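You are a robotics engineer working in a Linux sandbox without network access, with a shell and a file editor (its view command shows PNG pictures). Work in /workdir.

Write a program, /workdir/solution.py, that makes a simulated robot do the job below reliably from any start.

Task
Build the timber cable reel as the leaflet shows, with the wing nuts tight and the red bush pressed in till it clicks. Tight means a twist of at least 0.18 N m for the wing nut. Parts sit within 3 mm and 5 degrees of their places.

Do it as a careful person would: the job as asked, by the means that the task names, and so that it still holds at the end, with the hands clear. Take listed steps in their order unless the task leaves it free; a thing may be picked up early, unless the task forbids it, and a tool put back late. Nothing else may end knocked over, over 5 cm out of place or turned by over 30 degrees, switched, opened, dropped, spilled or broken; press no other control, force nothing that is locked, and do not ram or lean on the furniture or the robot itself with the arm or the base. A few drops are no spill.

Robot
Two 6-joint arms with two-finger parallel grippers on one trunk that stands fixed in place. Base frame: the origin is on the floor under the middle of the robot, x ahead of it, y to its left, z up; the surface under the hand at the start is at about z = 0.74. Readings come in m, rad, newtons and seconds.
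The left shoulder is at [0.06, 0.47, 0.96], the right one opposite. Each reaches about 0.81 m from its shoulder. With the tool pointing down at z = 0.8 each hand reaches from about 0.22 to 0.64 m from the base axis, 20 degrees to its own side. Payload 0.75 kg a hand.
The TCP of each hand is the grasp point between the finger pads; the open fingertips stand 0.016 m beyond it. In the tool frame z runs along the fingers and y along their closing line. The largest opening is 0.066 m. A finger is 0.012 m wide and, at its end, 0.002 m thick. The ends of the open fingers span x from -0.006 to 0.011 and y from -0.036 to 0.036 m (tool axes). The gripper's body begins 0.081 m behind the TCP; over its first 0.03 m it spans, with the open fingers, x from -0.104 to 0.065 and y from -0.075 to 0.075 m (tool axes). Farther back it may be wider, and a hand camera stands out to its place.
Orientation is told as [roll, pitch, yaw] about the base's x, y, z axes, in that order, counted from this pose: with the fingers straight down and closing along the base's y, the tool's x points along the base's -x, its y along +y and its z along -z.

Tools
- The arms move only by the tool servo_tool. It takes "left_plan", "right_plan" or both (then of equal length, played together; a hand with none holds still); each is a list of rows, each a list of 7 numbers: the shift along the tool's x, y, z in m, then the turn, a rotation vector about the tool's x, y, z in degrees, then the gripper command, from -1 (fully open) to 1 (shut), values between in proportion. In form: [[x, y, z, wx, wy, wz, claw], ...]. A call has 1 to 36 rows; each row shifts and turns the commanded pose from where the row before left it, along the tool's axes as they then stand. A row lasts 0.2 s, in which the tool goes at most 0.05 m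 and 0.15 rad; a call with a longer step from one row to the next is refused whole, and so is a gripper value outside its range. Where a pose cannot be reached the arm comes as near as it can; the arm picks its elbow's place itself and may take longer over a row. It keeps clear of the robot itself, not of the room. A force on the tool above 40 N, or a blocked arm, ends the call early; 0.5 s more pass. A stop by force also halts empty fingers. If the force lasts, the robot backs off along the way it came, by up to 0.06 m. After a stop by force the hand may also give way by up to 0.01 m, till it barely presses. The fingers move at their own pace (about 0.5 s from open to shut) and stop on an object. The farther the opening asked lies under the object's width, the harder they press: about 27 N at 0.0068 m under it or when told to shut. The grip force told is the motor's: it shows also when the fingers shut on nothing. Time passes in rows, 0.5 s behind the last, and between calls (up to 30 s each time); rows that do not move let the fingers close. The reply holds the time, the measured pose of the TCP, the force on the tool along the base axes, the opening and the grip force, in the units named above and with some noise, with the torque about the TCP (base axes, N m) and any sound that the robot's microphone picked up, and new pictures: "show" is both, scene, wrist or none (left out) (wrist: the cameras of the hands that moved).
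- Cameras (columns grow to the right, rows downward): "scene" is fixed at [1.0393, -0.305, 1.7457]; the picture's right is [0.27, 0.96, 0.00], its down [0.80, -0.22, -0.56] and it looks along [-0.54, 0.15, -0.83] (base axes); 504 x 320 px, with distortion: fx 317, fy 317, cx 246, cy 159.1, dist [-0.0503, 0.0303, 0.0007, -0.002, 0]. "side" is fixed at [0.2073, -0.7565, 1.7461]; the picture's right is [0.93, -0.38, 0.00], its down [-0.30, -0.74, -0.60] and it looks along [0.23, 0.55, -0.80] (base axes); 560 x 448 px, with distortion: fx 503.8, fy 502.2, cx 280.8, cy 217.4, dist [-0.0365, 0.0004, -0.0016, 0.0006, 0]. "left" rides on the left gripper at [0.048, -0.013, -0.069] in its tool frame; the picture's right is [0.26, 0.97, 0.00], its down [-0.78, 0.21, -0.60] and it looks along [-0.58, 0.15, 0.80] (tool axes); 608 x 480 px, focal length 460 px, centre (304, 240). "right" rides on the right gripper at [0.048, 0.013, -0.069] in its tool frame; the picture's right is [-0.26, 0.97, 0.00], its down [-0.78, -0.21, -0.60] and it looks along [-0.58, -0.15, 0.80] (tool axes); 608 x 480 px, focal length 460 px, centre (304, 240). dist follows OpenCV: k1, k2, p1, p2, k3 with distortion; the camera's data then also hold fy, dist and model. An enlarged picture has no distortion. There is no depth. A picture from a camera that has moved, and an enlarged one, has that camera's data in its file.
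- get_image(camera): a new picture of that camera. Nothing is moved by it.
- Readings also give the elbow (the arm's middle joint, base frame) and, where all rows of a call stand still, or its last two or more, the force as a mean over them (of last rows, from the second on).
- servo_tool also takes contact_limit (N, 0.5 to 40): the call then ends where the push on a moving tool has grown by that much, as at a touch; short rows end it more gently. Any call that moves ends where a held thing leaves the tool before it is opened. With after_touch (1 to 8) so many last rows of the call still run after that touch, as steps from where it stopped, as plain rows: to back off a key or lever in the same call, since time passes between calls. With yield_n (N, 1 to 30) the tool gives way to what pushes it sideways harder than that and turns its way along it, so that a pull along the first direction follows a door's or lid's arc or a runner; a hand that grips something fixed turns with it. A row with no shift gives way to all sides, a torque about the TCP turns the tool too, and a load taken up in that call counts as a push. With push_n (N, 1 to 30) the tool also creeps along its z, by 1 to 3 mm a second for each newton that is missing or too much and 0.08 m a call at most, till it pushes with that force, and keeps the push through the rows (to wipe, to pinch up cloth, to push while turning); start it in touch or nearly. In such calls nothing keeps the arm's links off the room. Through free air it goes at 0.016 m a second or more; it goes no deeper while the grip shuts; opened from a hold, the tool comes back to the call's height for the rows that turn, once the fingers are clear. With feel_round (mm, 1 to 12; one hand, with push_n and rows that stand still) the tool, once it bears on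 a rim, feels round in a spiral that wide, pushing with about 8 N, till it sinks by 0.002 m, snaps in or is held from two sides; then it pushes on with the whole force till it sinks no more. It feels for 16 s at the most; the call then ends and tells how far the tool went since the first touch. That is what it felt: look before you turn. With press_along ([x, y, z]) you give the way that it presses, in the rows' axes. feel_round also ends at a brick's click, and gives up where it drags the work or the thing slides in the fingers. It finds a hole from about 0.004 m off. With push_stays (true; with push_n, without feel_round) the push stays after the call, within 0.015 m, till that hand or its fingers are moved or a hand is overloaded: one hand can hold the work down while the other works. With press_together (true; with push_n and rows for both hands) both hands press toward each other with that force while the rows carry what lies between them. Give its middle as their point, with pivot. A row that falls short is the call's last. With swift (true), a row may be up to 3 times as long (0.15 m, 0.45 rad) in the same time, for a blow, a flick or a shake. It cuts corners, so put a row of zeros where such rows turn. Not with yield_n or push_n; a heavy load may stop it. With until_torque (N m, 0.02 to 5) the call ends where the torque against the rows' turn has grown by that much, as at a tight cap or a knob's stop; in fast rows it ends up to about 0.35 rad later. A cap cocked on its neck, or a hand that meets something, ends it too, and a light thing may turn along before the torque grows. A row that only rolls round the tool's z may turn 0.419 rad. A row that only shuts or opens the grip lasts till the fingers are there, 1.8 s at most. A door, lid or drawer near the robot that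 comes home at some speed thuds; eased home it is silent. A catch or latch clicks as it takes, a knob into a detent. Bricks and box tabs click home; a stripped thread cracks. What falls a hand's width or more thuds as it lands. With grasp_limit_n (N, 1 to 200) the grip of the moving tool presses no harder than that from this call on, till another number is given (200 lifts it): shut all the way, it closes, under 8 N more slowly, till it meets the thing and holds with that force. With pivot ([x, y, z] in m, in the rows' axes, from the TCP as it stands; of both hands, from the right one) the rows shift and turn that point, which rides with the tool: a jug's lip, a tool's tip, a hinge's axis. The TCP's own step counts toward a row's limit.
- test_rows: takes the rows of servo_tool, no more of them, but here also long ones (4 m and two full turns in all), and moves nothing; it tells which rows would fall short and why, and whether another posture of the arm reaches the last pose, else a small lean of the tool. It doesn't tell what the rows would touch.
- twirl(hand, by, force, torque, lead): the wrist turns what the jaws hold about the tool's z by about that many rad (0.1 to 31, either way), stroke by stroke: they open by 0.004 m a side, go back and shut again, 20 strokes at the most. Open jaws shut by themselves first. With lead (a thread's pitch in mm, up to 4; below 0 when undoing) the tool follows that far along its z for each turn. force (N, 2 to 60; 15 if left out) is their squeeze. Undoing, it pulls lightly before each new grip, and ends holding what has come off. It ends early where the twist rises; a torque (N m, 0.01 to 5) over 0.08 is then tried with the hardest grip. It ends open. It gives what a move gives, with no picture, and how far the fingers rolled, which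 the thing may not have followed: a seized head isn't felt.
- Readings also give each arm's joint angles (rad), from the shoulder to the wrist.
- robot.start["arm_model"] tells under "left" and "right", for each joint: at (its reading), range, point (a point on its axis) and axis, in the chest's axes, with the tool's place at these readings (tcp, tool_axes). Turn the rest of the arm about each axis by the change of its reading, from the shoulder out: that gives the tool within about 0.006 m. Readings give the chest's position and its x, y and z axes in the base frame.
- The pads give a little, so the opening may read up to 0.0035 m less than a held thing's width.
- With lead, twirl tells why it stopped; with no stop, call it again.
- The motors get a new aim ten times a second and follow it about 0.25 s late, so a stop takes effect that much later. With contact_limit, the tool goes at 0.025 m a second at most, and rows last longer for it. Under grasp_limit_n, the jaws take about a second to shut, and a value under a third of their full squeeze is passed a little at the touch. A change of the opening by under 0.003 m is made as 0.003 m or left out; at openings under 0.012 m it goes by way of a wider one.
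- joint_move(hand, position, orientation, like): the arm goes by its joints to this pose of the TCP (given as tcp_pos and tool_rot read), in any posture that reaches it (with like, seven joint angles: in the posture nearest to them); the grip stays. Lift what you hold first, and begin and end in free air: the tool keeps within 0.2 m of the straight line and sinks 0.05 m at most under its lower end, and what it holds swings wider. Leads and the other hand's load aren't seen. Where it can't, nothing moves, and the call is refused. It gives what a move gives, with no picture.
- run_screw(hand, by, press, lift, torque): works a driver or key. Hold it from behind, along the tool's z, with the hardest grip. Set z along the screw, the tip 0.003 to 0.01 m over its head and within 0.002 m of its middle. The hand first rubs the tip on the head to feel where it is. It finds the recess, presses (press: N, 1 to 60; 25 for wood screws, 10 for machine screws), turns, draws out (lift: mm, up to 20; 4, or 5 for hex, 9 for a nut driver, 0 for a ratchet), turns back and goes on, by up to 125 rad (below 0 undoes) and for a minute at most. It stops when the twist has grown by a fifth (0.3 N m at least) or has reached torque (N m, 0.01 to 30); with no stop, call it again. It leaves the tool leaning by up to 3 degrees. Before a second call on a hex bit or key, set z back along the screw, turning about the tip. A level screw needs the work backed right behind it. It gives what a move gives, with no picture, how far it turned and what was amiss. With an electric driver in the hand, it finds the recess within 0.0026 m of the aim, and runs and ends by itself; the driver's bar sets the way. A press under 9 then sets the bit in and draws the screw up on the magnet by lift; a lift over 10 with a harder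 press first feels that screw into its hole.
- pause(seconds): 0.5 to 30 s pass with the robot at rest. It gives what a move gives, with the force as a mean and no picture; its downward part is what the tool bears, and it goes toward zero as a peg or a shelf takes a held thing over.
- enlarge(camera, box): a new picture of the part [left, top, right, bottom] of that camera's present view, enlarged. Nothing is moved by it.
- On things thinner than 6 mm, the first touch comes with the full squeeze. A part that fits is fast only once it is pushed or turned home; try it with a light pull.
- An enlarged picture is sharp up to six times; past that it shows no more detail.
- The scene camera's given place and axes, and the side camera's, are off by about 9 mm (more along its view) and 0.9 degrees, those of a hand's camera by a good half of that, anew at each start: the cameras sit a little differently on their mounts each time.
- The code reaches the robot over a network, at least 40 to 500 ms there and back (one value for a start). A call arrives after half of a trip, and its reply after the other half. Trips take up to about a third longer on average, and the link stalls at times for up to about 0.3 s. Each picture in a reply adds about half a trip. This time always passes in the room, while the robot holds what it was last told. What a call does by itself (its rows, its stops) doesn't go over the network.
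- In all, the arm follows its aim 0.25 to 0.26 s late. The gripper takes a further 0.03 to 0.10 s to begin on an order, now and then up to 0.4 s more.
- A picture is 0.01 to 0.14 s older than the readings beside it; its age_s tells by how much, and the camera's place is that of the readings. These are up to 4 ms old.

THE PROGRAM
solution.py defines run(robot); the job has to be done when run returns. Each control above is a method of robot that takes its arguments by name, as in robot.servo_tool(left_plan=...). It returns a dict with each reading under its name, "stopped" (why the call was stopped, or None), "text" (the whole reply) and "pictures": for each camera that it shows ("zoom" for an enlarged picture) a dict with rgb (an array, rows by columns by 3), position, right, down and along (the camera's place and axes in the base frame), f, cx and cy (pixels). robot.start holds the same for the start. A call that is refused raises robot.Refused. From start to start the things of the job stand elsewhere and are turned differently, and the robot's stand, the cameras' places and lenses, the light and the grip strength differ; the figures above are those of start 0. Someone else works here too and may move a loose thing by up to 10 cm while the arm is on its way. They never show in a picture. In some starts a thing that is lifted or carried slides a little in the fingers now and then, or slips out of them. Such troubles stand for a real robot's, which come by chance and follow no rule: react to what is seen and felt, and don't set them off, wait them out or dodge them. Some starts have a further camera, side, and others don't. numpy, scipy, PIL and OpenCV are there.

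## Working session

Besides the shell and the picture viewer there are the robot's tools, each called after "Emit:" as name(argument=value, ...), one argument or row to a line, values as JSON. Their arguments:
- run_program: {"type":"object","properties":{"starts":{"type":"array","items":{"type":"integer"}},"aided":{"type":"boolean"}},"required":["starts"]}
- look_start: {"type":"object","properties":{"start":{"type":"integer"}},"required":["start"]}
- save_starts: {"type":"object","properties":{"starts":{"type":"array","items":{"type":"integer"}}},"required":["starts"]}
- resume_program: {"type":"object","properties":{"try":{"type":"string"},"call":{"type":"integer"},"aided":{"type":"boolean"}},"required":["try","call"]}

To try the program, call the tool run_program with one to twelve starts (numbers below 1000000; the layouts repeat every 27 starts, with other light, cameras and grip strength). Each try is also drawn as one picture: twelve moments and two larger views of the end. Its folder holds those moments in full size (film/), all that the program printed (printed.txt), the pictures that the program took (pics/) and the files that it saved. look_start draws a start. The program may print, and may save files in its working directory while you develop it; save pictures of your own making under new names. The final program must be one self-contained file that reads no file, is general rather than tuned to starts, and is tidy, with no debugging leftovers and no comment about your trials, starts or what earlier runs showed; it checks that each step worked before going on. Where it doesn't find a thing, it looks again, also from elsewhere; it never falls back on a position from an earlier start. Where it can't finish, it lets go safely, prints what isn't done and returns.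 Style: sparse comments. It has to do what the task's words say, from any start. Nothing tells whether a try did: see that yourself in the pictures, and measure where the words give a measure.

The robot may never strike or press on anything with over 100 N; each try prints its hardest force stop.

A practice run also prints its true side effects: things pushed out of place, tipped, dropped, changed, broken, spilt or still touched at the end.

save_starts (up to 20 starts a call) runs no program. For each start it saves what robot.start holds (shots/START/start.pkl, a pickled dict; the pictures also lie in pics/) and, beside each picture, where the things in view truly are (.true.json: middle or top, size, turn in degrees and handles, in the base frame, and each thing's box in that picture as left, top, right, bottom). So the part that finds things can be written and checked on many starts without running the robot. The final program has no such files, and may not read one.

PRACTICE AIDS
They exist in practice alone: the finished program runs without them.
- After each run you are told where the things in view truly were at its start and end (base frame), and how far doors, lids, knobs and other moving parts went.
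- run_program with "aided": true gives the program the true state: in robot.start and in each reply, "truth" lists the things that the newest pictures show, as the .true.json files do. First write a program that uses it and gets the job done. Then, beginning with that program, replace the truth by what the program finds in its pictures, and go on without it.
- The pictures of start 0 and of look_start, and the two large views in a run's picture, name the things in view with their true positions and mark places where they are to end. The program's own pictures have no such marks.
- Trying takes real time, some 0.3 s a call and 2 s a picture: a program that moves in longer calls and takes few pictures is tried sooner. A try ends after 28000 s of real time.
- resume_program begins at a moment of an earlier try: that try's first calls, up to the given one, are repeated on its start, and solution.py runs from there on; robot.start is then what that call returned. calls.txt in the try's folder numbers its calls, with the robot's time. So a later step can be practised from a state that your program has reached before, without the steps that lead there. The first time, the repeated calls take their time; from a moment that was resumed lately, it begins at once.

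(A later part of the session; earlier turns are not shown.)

```bash
cd /workdir; sed -n 1130,1460p solution.py
```

```text
WORK_LOW, WORK_HIGH = np.array([0.14, -0.84]), np.array([0.9, 0.76])


class Part:
    """A loose part and where it was seen."""

    def __init__(self, kind, T, rest, score=1.0):
        self.kind, self.T, self.rest, self.score = kind, T, rest, score
        self.failed, self.hops, self.doubts, self.begun = [], 0, 0, None

    @property
    def middle(self):
        return put(self.T, self.kind.middle)

    @property
    def support(self):
        return (self.T @ inv(self.rest.T))[2, 3]

    def rests(self):
        """The ways in which it may be set down."""
        return {self.kind.rests[0], self.rest} if self.rest in self.kind.rests else self.kind.rests

    def end_over_end(self):
        """The same lying tube or stave, with its other end taken for its top."""
        flip = pose(self.kind.middle * (0, 0, 2), rot(X * np.pi))
        rest = self.rest
        if rest not in self.kind.rests:
            rest = copy.copy(rest)
            rest.T = rest.T @ flip
        return Part(self.kind, self.T @ flip, rest, self.score)

    def variants(self):
        """Its pose, turned and rocked as far as an outline seen from above leaves open."""
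        middle = pose(self.kind.middle)
        rocked = [self.T @ middle @ pose(R=rot(rock)) for rock in self.rest.rocks]
        return [nudge(T, np.r_[np.zeros(5), yaw]) @ inv(middle) for T in rocked for yaw in self.rest.play]

    def tops(self):
        """Costs and points at which it can be pressed on from above without being tipped over."""
        centre, levels = put(self.T, self.kind.shape.hulls[0].mean(0)), self.kind.lowest(self.T) + np.arange(35, 0, -1) * MM
        found = []
        for shift in square(min(self.kind.radius, 0.09), self.kind.radius / 4):
            ray = np.c_[np.tile((centre + shift)[:2], (len(levels), 1)), levels]
            under = self.kind.shape.hides(put(inv(self.T), centre + shift + Z), put(inv(self.T), ray), 0.0)
            found += [(30 * norm(shift), ray[under.argmax()])] * bool(under.any() and not under[0])
        return sorted(found, key=first)[:16]

    def seated(self, seen, support):
        """The resting pose on that support which is nearest to a seen pose."""
        R = seen[:3, :3] @ self.rest.T[:3, :3].T
        T = flat(0, 0, support, np.arctan2(R[1, 0] - R[0, 1], R[0, 0] + R[1, 1])) @ self.rest.T
        return moved(T, (put(seen, self.kind.middle) - put(T, self.kind.middle)) * (1, 1, 0))


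def from_above(view, image, low, cell, size, z):
    """The image laid on the level z, with rows along x and columns along y."""
    R, t = view.camera[:3, :3].T, np.r_[low, z] - view.eye
    K = np.array([[view.f, 0, view.centre[0]], [0, view.f, view.centre[1]], [0, 0, 1]])
    H = K @ R @ np.stack([Y * cell, X * cell, t], 1)
    rows, columns = np.ogrid[:size[0], :size[1]]
    ahead = H[2, 0] * columns + H[2, 1] * rows + H[2, 2] > 0.02
    laid = cv2.warpPerspective(image, H, (int(size[1]), int(size[0])), flags=cv2.INTER_LINEAR | cv2.WARP_INVERSE_MAP)
    return laid * (ahead[..., None] if laid.ndim == 3 else ahead)


def outline_matches(view, kind, rest, support, window=None, count=6):
    """Poses at which a top of this outline is brighter than what lies round it."""
    cell, z = np.clip(rest.extent / 16, 1 * MM, 3 * MM), support + rest.level
    reach = 1.25 * (view.eye[2] - z)
    border = view.on_level(np.array([(0, 0), (1, 0), (0, 1), (1, 1)]) * view.size, z)[:, :2]
    low = np.max([WORK_LOW, view.eye[:2] - reach, border.min(0) - kind.radius] + ([window[0]] if window else []), 0)
    high = np.min([WORK_HIGH, view.eye[:2] + reach, border.max(0) + kind.radius] + ([window[1]] if window else []), 0)
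    size = ((high - low) / cell).astype(int)
    if size.min() < 20:
        return []
    bright = np.log((view.rgb.min(2) if kind.colour == 'steel' else view.rgb.max(2)).astype(np.float32) + 12)
    laid = blur(from_above(view, blur(bright, max(0.5, 0.4 * cell * view.f / reach)), low, cell, size, z), 0.7)
    slope = np.stack([cv2.Sobel(laid, cv2.CV_32F, *d, scale=0.125) for d in ((0, 1), (1, 0))], -1)
    shown = cv2.erode(from_above(view, view.open, low, cell, size, z).astype(np.float32), np.ones((3, 3)))
    slope = blur(slope * (shown / (np.linalg.norm(slope, axis=2) + 0.03))[..., None], 0.9)
    half = int(rest.extent / cell) + 2
    scores = []
    for yaw in rest.yaws:
        R = rot(Z * yaw)
        kernel = np.zeros((2 * half + 1, 2 * half + 1, 2), np.float32)
        spots = np.round((rest.outline.points @ R.T)[:, :2] / cell).astype(int) + half
        np.add.at(kernel, tuple(spots.T), (np.cross(Z, rest.outline.along) @ R.T)[:, :2] / len(spots))
        scores.append(sum(cv2.filter2D(slope[..., k], -1, kernel[..., k], borderType=cv2.BORDER_CONSTANT) for k in (0, 1)))
    best = np.max(scores, axis=0)
    peaks = np.argwhere((best > 0.33) & (best == cv2.dilate(best, np.ones((half + 1,) * 2))))
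    peaks = sorted(map(tuple, peaks), key=lambda peak: -best[peak])[:count]
    return [(flat(*(low + np.array(peak) * cell), support, rest.yaws[np.argmax([s[peak] for s in scores])]) @ rest.T,
             float(best[peak])) for peak in peaks]


def wooden_discs(view):
    """Middles of the flanges without a blue hub, for a camera whose pose is only roughly known."""
    cell = 8 * MM
    size = ((WORK_HIGH - WORK_LOW) / cell).astype(int)
    wood, blue, shown = (from_above(view, blur(mask, 1.5), WORK_LOW, cell, size, BENCH + PLY).astype(np.float32)
                         for mask in (view.hue('wood'), view.hue('blue'), view.open))
    radii = np.hypot(*np.ogrid[-20:21, -20:21]) * cell

    def share(mask, zone):
        kernel = (zone / zone.sum()).astype(np.float32)
        return cv2.filter2D(mask, -1, kernel) / np.maximum(cv2.filter2D(shown, -1, kernel), 0.6)

    score = share(wood, radii < 0.112) - share(wood, (radii > 0.13) & (radii < 0.16)) - 10 * share(blue, radii < 0.06)
    peaks = np.argwhere((score > 0.55) & (score == cv2.dilate(score, np.ones((25, 25)))))
    return [(score[tuple(peak)], flat(*(WORK_LOW + peak * cell), BENCH)) for peak in peaks]


def has_colour(view, kind, rest, T):
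    """Whether the top of the part, at that pose, has the colour that it should."""
    top = rest.outline.points + np.cross(Z, rest.outline.along) * min(rest.extent / 9, 3 * MM) + Z * rest.level
    points = put(T @ inv(rest.T), top)
    uv = view.project(points[view.shows(points)])
    if len(uv) < 0.5 * len(points):
        return False
    if kind is UPPER:
        hub = view.project(put(T, polygon(16.5 * MM, 31 * MM, 20)))
        return sample(view.hue('blue'), hub).mean() > 0.3
    wood, pale, red, blue = (sample(view.hue(name), uv) for name in ('wood', 'pale', 'red', 'blue'))
    return {'wood': np.maximum(wood, pale).mean() > 0.6, 'red': red.mean() > 0.6,
            'steel': (wood + red + blue).mean() < 0.5}[kind.colour]


def find_parts(views, kind, rests, supports, window=None, others=()):
    """The parts of that kind in the pictures, the surest first."""
    found = []
    for view in views:
        for rest, support in itertools.product(rests, supports):
            for T, match in outline_matches(view, kind, rest, support, window, kind.count + 2):
                if has_colour(view, kind, rest, T):
                    T = best_pose([view], kind.shape, Part(kind, T, rest).variants(), square(2 * MM, 1 * MM), 2, others)[1]
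                    fit = Fit([view], kind.shape, T, [4 * MM, 4 * MM, 3 * MM, 0.015, 0.015, 0.1], (5, 3, 2), others)
                    part = Part(kind, fit.T, rest, match * fit.share)
                    part.T = part.seated(fit.T, support)
                    found += [part] * (part.score > 0.3 and fit.seen > 20)
        view.shed()
    parts, apart = [], min(kind.radius, 16 * MM) * 1.1
    for part in sorted(found, key=lambda part: -part.score):
        twin = next((other for other in parts if norm((other.middle - part.middle)[:2]) < apart), None)
        if twin is None:
            parts.append(part)
        elif twin.rest is part.rest and norm(twin.middle - part.middle) < 6 * MM:
            twin.score += 0.15 * part.score
    return sorted(parts, key=lambda part: -part.score)


def unexplained(view, kind, others):
    """The view without the edges of known things, and without those far from the kind's colour."""
    wanted = {'wood': np.maximum(view.hue('wood'), view.hue('pale')), 'red': view.hue('red'),
              'steel': view.rgb.min(2) * (1 - view.hue('wood')) > np.median(view.rgb.min(2))}[kind.colour]
    mask = cv2.dilate(wanted.astype(np.uint8), np.ones((7, 7), np.uint8))
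    for shape, T in others:
        points, along = view.edges(shape, T, [thing for thing in others if thing[1] is not T])
        for ends in view.project(put(T, points[:, None] + along[:, None] * [[-0.5], [0.5]] * shape.step)):
            cv2.line(mask, *map(tuple, np.round(ends).astype(int).tolist()), 0, 5)
    plain = copy.copy(view)
    plain.grains = {5: 1.8 * blur(view.grain(0.5) * mask[..., None], 5)}
    return plain


def likely_poses(view, kind, starts, shifts):
    """The best few attitudes at each of the places where the picture is most like the part."""
    scans = [view.scan(kind.shape, T, shifts, 5, (), 60) for T in starts]
    scores = np.array([total / np.maximum(count, 1) for total, count in scans])
    rank = scores.max(0) / (1 + np.linalg.norm(shifts, axis=1) / 0.04)
    for count in (40, 25, 15, 15):
        near = np.linalg.norm(shifts - shifts[rank.argmax()], axis=1) < max(10 * MM, kind.radius / 2)
        for k in np.argsort((scores * near).max(1))[-count:]:
            yield moved(starts[k], shifts[(scores[k] * near).argmax()])
        scores, rank = scores * ~near, rank * ~near


def find_tumbled(views, kind, place, reach, others):
    """The parts of that kind that lie or lean in any way over that place, the surest first."""
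    def fit(pictures, T, reaches, play=1.0):
        return Fit(pictures, kind.shape, T, play * np.repeat([0.01, 0.2], 3), reaches, others, pivot=kind.middle)

    starts = [pose(place - R @ kind.middle, R) for R in kind.attitudes()]
    starts = [moved(T, Z * (place[2] - kind.lowest(T))) for T in starts]
    shifts, found = np.array([shift for shift in square(reach, 3 * MM) if norm(shift) < 1.1 * reach]), []
    for view in views:
        rough = [fit([view], T, (14, 9, 5, 3)) for T in likely_poses(unexplained(view, kind, others), kind, starts, shifts)]
        for single in sorted(rough, key=lambda single: single.share)[-10:]:
            sight = unit(put(single.T, kind.middle) - view.eye)
            for T in [single.T] + [fit(views, moved(single.T, sight * d * MM), (12, 7, 4, 2)).T for d in (0, -10, 10)]:
                checks = [fit([one], T, (14, 9, 5, 2), 0.3) for one in views]
                share, seen = np.mean([(check.share, check.seen) for check in checks], axis=0)
                if share > (0.77 if kind in SMALL else 0.7) and seen > 30 and kind.lowest(T) > BENCH - 5 * MM:
                    found.append(as_it_lies(kind, T, share))
        if any(part.score > 0.85 for part in found):
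            break
    return sorted(found, key=lambda part: -part.score)


def as_it_lies(kind, seen, score):
    """The part in a usual rest if the seen pose is near one, else in a rest of its own."""
    for rest, spin in itertools.product(kind.rests, np.arange(0, 2 * np.pi, kind.tumbles[1] or 0.05)):
        T = seen @ flat(0, 0, 0, spin)
        if lean_of(T @ inv(rest.T)) < 0.07 + 0.75 * np.abs(rest.rocks).max():
            part = Part(kind, T, rest, score)
            part.T = part.seated(T, max(put(T, kind.middle)[2] - put(rest.T, kind.middle)[2], BENCH))
            return part
    if kind.is_round:
        seen = seen @ flat(0, 0, 0, np.arctan2(-seen[2, 0], seen[2, 1]))
    foot = np.r_[put(seen, kind.middle)[:2], kind.lowest(seen)]
    return Part(kind, seen, Rest(moved(seen, -foot), 0, [polygon(kind.radius, 0, 8)], play=(-6, 0, 6)), score)


# ---------------------------------------------------------------- the bench and what stands on it

CELL = 2 * MM
TRUNK_EDGE = np.array([0.189, 0.854])
GRID = np.round((WORK_HIGH - WORK_LOW) / CELL).astype(int)
CELLS = np.stack(np.meshgrid(*(WORK_LOW[k] + np.arange(GRID[k]) * CELL for k in (0, 1)), indexing='ij'), -1)
RACK_FLOOR, RACK_TOP, BOARD_TOP = 6 * MM, 18 * MM, 8 * MM
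RACK = Shape(1).bulk(box((-93, 93), (-111, 111), (0, 6))).bulk(box((-79, 79), (-96, 96), (0, 18)))
BOARD = Shape(1).bulk(box((-24, 81), (-111, 111), (0, 8)))
for across in (-0.09, -0.03, 0.03, 0.09):
    BOARD.bulk(cylinder(7 * MM, 0, 15.5 * MM) + Y * across).bulk(cylinder(3 * MM, 0, 14.5 * MM) + (0.06, across, 0))


def cell_of(points):
    index = np.minimum(np.maximum((np.asarray(points)[..., :2] - WORK_LOW) / CELL + 0.5, 0), GRID - 1).astype(int)
    return index[..., 0], index[..., 1]


def grown(image, radius):
    n = 2 * int(round(radius / CELL)) + 1
    return cv2.dilate(image, cv2.getStructuringElement(cv2.MORPH_ELLIPSE, (n, n)))


def depth_in(mask):
    return cv2.distanceTransform(mask.astype(np.uint8), cv2.DIST_L2, 5) * CELL


def largest(mask):
    count, labels, stats, _ = cv2.connectedComponentsWithStats(mask.astype(np.uint8))
    return labels == 1 + np.argmax(stats[1:, 4]) if count > 1 else mask


def distance_to(point):
    return np.linalg.norm(CELLS - point[:2], axis=2)


def paint(things):
    """The height over the bench of (shape, pose) pairs."""
    heights = np.zeros(GRID, np.float32)
    hulls = [put(T, hull) for shape, T in things for hull in shape.hulls]
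    for hull in sorted(hulls, key=lambda hull: hull[:, 2].max()):
        outline = np.round((hull[:, 1::-1] - WORK_LOW[::-1]) / CELL * 16).astype(np.int32)
        cv2.fillConvexPoly(heights, cv2.convexHull(outline), float(hull[:, 2].max() - BENCH), shift=4)
    return heights


class Bench:
    """Where the bench top was seen, and how high the leaflet stands."""

    def __init__(self):
        self.plain, self.tints = np.zeros(GRID), {}

    def laid(self, view):
        colours = from_above(view, blur(view.rgb, 1.5), WORK_LOW, CELL, GRID, BENCH)
        near = distance_to(view.eye) < 1.3 * (view.eye[2] - BENCH)
        r, g, b = np.moveaxis(np.log(blur(colours, 1.0) + 4), 2, 0)
        return np.stack([g - r, g - b], -1), g, near & (from_above(view, view.open, WORK_LOW, CELL, GRID, BENCH) > 0.99)

    def learn_tint(self, views, flange):
        """The bench's colour for one camera, from round the lower flange."""
        ring = np.abs(distance_to(at(flange)) - 0.145) < 0.012
        samples = np.vstack([tint[ring & shown] for tint, _, shown in map(self.laid, views)])
        counts = [(np.abs(samples - tint).max(1) < 0.03).sum() for tint in samples[::50]]
        self.tints[views[0].arm] = samples[::50][np.argmax(counts)]

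    def add(self, view):
        tint, light, shown = self.laid(view)
        off = np.abs(tint - self.tints[view.arm]).max(2)
        if (shown & (off < 0.05)).sum() > 1500:
            light = light - np.median(light[shown & (off < 0.05)])
            self.plain += shown & (off < 0.06) & (light > -0.55) & (light < 0.35)

    def top(self, footprints):
        """The cells that are bench, given those on which known things stand."""
        known = (self.plain > 0) | (grown(footprints.astype(np.uint8), 10 * MM) > 0)
        return largest(depth_in(depth_in(~known) < 6 * MM) > 10 * MM)

    @staticmethod
    def leaflet(top):
        """The leaflet leans back from the front of the large notch that it hides in the bench top."""
        flanked = (np.cumsum(top, axis=1) > 0) & (np.cumsum(top[:, ::-1], axis=1) > 0)[:, ::-1]
        core = largest(depth_in(~top & flanked & (CELLS[..., 0] > 0.4)) > 30 * MM).astype(np.uint8)
        if core.any():
            cv2.fillConvexPoly(core, cv2.convexHull(cv2.findNonZero(core)), 1)
        notch = (grown(core, 28 * MM) > 0) | (grown(core, 46 * MM) > 0) & ~top
        return np.minimum(np.cumsum(np.cumsum(notch, axis=0) > 0, axis=0) * CELL * 3.5, 0.34).astype(np.float32) * (notch | ~top)


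class Room:
    """The room that a hand has above a map of heights."""

    def __init__(self, heights):
        self.layers = {margin: grown(heights, margin * MM) + BENCH for margin in (2, 6, 10, 20)}

    def over(self, points, margin):
        return float((points[:, 2] - self.layers[margin][cell_of(points)]).min())

    def cost(self, T, opening):
        """How tight it is for the hand at T; infinite where it would touch."""
        tips, body = hand_at(T, opening)
        if self.over(tips, 2) < -0.4 * MM or self.over(body, 6) < 3 * MM:
            return np.inf
        return (0.8 * (self.over(tips, 6) < -0.4 * MM) + 0.2 * (self.over(tips, 10) < -0.4 * MM)
                + 0.6 * (self.over(body, 10) < 8 * MM) + 0.2 * (self.over(body, 20) < 14 * MM))


def meets_trunk(T, opening, margin=0.0):
    return T[0, 3] < 0.46 and (np.vstack(hand_at(T, opening))[:, ::2] < TRUNK_EDGE + margin).all(1).any()


def hand_at(T, opening):
    return (put(T, np.vstack(fingers(FINGER_SKIN, opening))),
            put(T, np.vstack([PALM_SKIN] + fingers(KNUCKLE_SKIN, opening))))


# ---------------------------------------------------------------- handling

BACK = pose((0, 0, -45 * MM))
```

```bash
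cd /workdir; sed -n 1925,2165p solution.py
```

```text
                    return True
        return False


# ---------------------------------------------------------------- getting ready

LOOKOUTS = [(0.52, 0.22), (0.44, 0.16), (0.24, 0.16), (0.2, 0.34), (0.28, 0.4), (0.44, 0.4), (0.48, 0.58), (0.36, 0.58)]
AS_LAID_OUT = {TUBE: (0, 0), STAVE: (0, 6), UPPER: (0, 0), WASHER: (0, 16), NUT: (1, 3), BUSH: (0, 0)}
WITHIN_REACH = 0.478


class Site(Workplace):
    """Finds the parts and brings the lower flange within the right arm's reach."""

    def lookouts(self, arm):
        return [np.array([x, -y * arm.mirror, BENCH]) for x, y in LOOKOUTS]

    def reel_guesses(self):
        for arm in self.arms:
            self.park(arm)
        cameras = [name for name in ('scene', 'side') if name in self.robot.start['pictures']]
        views = [View(self.robot.get_image(camera=name)['pictures'][name]) for name in cameras]
        yield from sorted((disc for view in views for disc in wooden_discs(view)), key=lambda disc: -disc[0])
        for arm in self.arms:
            for target in self.lookouts(arm):
                view = self.view_of(arm, target, 0.45)
                yield from wooden_discs(view) if view else []

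    def first_sight(self):
        for _, guess in self.reel_guesses():
            view = self.view_of(self.right, at(guess), 0.38)
            fit = view and rough_lower(view, guess, 0.08)
            if fit and fit.share > 0.62 and fit.seen > 150:
                return view, fit.T
        raise Trouble('the lower flange was not found')

    def calibrate(self, attempt):
        calibration = Calibration(self.arms, None)
        calibration.add(*self.first_sight())
        for arm in self.arms:
            views = [view for view in calibration.sightings if view.arm is arm]
            for seed, count in enumerate((8, 4, 0)):
                if not count:
                    raise Trouble('the sightings of the lower flange do not agree')
                for q in calibration.stations(arm, Room(self.ground), count, seed + 3 * attempt):
                    self.go(arm, arm.true(q), rest=1, show='wrist')
                    views.append(arm.look())
                    fit = rough_lower(views[-1], calibration.flange, 0.06)
                    views[-1].shed()
                    if fit.share > 0.65 and fit.seen > 150:
                        calibration.add(views[-1], fit.T)
                        calibration.solve()
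                calibration.add_fingers(views)
                calibration.solve()
                arm.doubt = 13
                calibration.revise(views)
                calibration.solve()
                misses = calibration.misses([arm])
                if sum(norm(miss) < 6 for miss in misses) >= max(7, 0.75 * len(misses)):
                    break
            self.views += views + self.overview(arm)
        self.reel = calibration.flange

    def overview(self, arm, turn=0.0, distance=0.42):
        views = [view for view in (self.view_of(arm, target, distance, turn) for target in self.lookouts(arm)) if view]
        for view in views:
            view.wide = True
        return views

    def placed(self, kind):
        return [part for part in self.loose if part.kind is kind]

    def missing(self, kind):
        return kind.count - len(self.placed(kind)) - sum(other is kind for other, _ in self.built)

    def is_new(self, part):
        known = [other.middle for other in self.placed(part.kind)]
        known += [put(self.reel @ seat, kind.middle) for kind, seat in self.built if kind is part.kind]
        return all(norm((part.middle - middle)[:2]) > min(part.kind.radius, 0.02) for middle in known)

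    def enter(self, parts):
        """Takes up those of the found parts that are not yet known."""
        for part in parts:
            if self.is_new(part) and part.score > 0.36 and self.missing(part.kind) > 0:
                if part.kind in (TUBE, STAVE) and lean_of(part.T) > 1.1:
                    part = min((part, part.end_over_end()), key=lambda way: self.effort(way, self.heights()))
                self.loose.append(part)

    def survey(self):
        for attempt in range(3):
            try:
                self.views = []
                self.calibrate(attempt)
                break
            except Trouble:
                if attempt == 2:
                    raise
        for view in self.views:
            view.refresh()
        for arm in self.arms:
            self.bench.learn_tint([view for view in self.views if view.arm is arm and not view.wide], self.reel)
        views = [view for view in self.views if view.wide]
        for attempt in range(3):
            for kind, (rest, support) in AS_LAID_OUT.items():
                if self.missing(kind):
                    self.enter(find_parts(views, kind, [kind.rests[rest]], [BENCH + support * MM]))
            if attempt == 2 or not any(self.missing(kind) for kind in KINDS):
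                break
            views = [view for view in self.views if not view.wide]
            if attempt:
                views = self.overview(self.left, 0.9, 0.36) + self.overview(self.right, -0.9, 0.36)
                self.views += views
        while self.views:
            self.bench.add(self.views.pop())
        self.map_ground()

    def map_ground(self):
        """Places the stave rack and the washer board by what stands on them, and the leaflet."""
        staves, washers = (np.array([part.middle for part in self.placed(kind)]) for kind in (STAVE, WASHER))
        if len(staves) < 5 or len(washers) < 2:
            raise Trouble('the staves and washers were not found')
        yaw = np.angle(np.sum([np.exp(2j * yaw_of(part.T)) for part in self.placed(STAVE)]) * -1) / 2
        spread = staves @ rot(Z * yaw)
        rack = flat(*(rot(Z * yaw) @ (spread.min(0) + spread.max(0)) / 2)[:2], BENCH, yaw)
        offset = np.median(put(inv(rack), washers)[:, 0])
        holders = paint([(RACK, rack), (BOARD, rack @ flat(offset, 0, 0, np.pi * (offset > 0)))])
        self.top = self.bench.top(np.maximum(holders, paint([(LOWER, self.reel)] + self.things())) > 0)
        self.ground = np.maximum(holders, self.bench.leaflet(self.top))
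        for part in self.placed(NUT):
            under = np.median(holders[cell_of(put(part.T, NUT.skin))])
            part.T = part.seated(part.T, BENCH + min(under, 8 * MM))

    def sweep(self, target):
        """The cells that the lower flange passes on its way to the target."""
        start, way = at(self.reel)[:2], (target - at(self.reel))[:2]
        share = np.clip((CELLS - start) @ way / (way @ way + 1e-9), 0, 1)
        return np.linalg.norm(CELLS - start - share[..., None] * way, axis=2) < RIM_RADIUS + 0.02

    def building_site(self):
        """The best place for the lower flange: near the right arm, with room left to hand parts over."""
        here, small = at(self.reel), [part for part in self.loose if part.kind is not UPPER]
        fixed = np.maximum(self.ground, paint([(UPPER.shape, part.T) for part in self.placed(UPPER)])) > 0
        clear, inside = depth_in(~fixed), depth_in(self.top)
        free = depth_in(self.top & ~fixed & (paint(self.things()) == 0))
        handover = (12 * np.maximum(distance_to(self.right.base) - 0.5, 0) + 25 * np.maximum(0.06 - free, 0)
                    + 5 * np.maximum(distance_to(self.left.base) - 0.5, 0) + 9 * (free < 0.04))
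        places, handover = CELLS[::3, ::3][handover[::3, ::3] < 4], handover[::3, ::3][handover[::3, ::3] < 4]
        choices = []
        for span, turn in itertools.product(np.arange(0.42, 0.475, 0.01), np.arange(-0.5, 0.5, 0.015)):
            target = self.right.base * (1, 1, 0) + span * heading(bearing(here - self.right.base) + turn) + Z * BENCH
            path = here + np.linspace(0, 1, 30)[:, None] * (target - here)
            room = clear[cell_of(path)]
            if inside[cell_of(target)] > 0.1 and room.min() > min(room[0] - 3 * MM, 0.128):
                blockers = sum(np.linalg.norm(path - part.middle, axis=1).min() < 0.165
                               for part in small if part.kind is not STAVE)
                passing = np.min(handover[np.linalg.norm(places - target[:2], axis=1) > 0.175], initial=4)
                cost = (3 * norm(target - here) + 0.3 * blockers + passing + 15 * max(span - 0.455, 0)
                        + 30 * max(0.145 - room[-1], 0) + 30 * max(0.125 - inside[cell_of(target)], 0))
                choices.append((cost, target))
        if not choices:
            raise Trouble('there is no room for the reel within reach')
        return min(choices, key=first)[1]

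    def bring_near(self):
        """One step toward the building site: a part out of the way, or a pull on the flange."""
        target = self.building_site()
        swept = self.sweep(target)
        for part in self.loose:
            if part.kind not in (UPPER, STAVE) and swept[cell_of(put(part.T, part.kind.skin))].any():
                if self.ground[cell_of(part.middle)] == 0 and self.shift(part, taken=grown(swept.astype(np.uint8), 0.02) > 0):
                    return
        self.drag(target)

    def drag(self, target):
        arm, room, way = self.right, Room(self.heights()), target - at(self.reel)
        choices = []
        for rod, turn, pitch in itertools.product(RODS, (0, 0.8, -0.8), (0, 0.25, 0.5, 0.75)):
            R = downward(bearing(at(self.reel) - arm.base) + turn, pitch)
            T = pose(put(self.reel, rod + Z * (ROD_TOP - 0.022)) - R @ (PAD, 0, TIP - 6 * MM), R)
            cost = self.access(arm, room, T, 0.034) + self.access(arm, Room(self.ground), moved(T, way), 0.034)
            choices.append((cost - 2 * unit(self.reel[:3, :3] @ rod) @ unit(way), inv(self.reel) @ T))
        cost, hold = min(choices, key=first)
        if cost == np.inf:
            raise Trouble('no rod of the lower flange is within reach')
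        arm.opening = 0.034
        self.go(arm, self.reel @ hold @ BACK, rest=1, show='wrist')
        goal = self.sight_reel(arm.look()) @ hold
        if norm(target - at(self.reel) - way) < 0.01:
            arm.glide(goal, 0.015)
            arm.settle(goal, within=1.5 * MM, upright=4 * MM, tries=3)
            arm.opening = 0
            arm.send([np.zeros(6)] * 2)
            if 3 * MM < arm.width < 11 * MM:
                start = arm.tool
                arm.glide(moved(start, way), 0.008)
                self.reel = moved(self.reel, (at(arm.tool) - at(start)) * (1, 1, 0))
            arm.grip(0.034)
            arm.glide(arm.raised(arm.tool @ BACK, 0), 0.015)
            self.find_reel()

    def find_reel(self):
        """Looks for the reel near its last place, and takes it to have turned by the least that fits."""
        for arm, turn in itertools.product([arm for arm in self.arms if arm.part is None], (0, 0.9, -0.9)):
            view = self.view_of(arm, at(self.reel) + Z * self.decked * DECK, 0.36, turn)
            last = self.reel
            for self.reel in self.reel_places(view) if view else []:
                with contextlib.suppress(Moved):
                    return self.sight_reel(view)
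            self.reel = last
        raise Moved()

    def reel_places(self, view):
        """Where the reel may be: where it was, or where its outline or the staves' tops show."""
        shape, seat = (DECK_SHAPE, UPPER_SEAT) if self.decked else (LOWER, np.eye(4))
        crown, last = Shape(5 * MM).ring(RIM_RADIUS, PLY), self.reel @ seat
        for _, T in [] if self.decked else self.on_reel(np.eye(4))[1:]:
            crown.loop(put(T, stave_profile(0, 0.1))).solid(put(T, STAVE.shape.hulls[0]))
        turned = [last @ flat(0, 0, 0, a) for a in np.arange(-44, 45, 2) * DEG]
        for picture, sought, poses, reach in ((view, crown, turned[2::3], 0.01), (in_wood(view), OUTLINE, [last], 0.13),
                                              (view, crown, turned[2::3], 0.13)):
            T = best_pose([picture], sought, poses, square(reach, 5 * MM), 5)[1]
            T = Fit([view], crown, T, [0.02, 0.02, 2 * MM, 0.01, 0.01, 0.03], (14, 8, 4, 2)).T
            places = [moved(U, (at(T) - at(last)) * (1, 1, 0)) for U in turned]
            scores = [best_pose([view], shape, [U], square(2 * MM, 2 * MM), 2.5, self.on_reel(U @ inv(seat)))[0] for U in places]
            yield places[int(np.argmax(scores))] @ inv(seat)

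    def on_reel(self, reel):
        return [(kind.shape, reel @ seat) for kind, seat in self.built if kind is not UPPER]

    def sight_reel(self, view, held=(), reach=6 * MM):
        """The reel's pose as this picture has it; it is also kept for later."""
        seen = self.see_reel(view, held, reach)
        if seen is None:
            raise Moved()
        self.reel = flat(seen[0, 3], seen[1, 3], BENCH, yaw_of(seen))
        return seen


# ---------------------------------------------------------------- building

SEATS = {TUBE: [flat(0, 0, FLOOR)],
```

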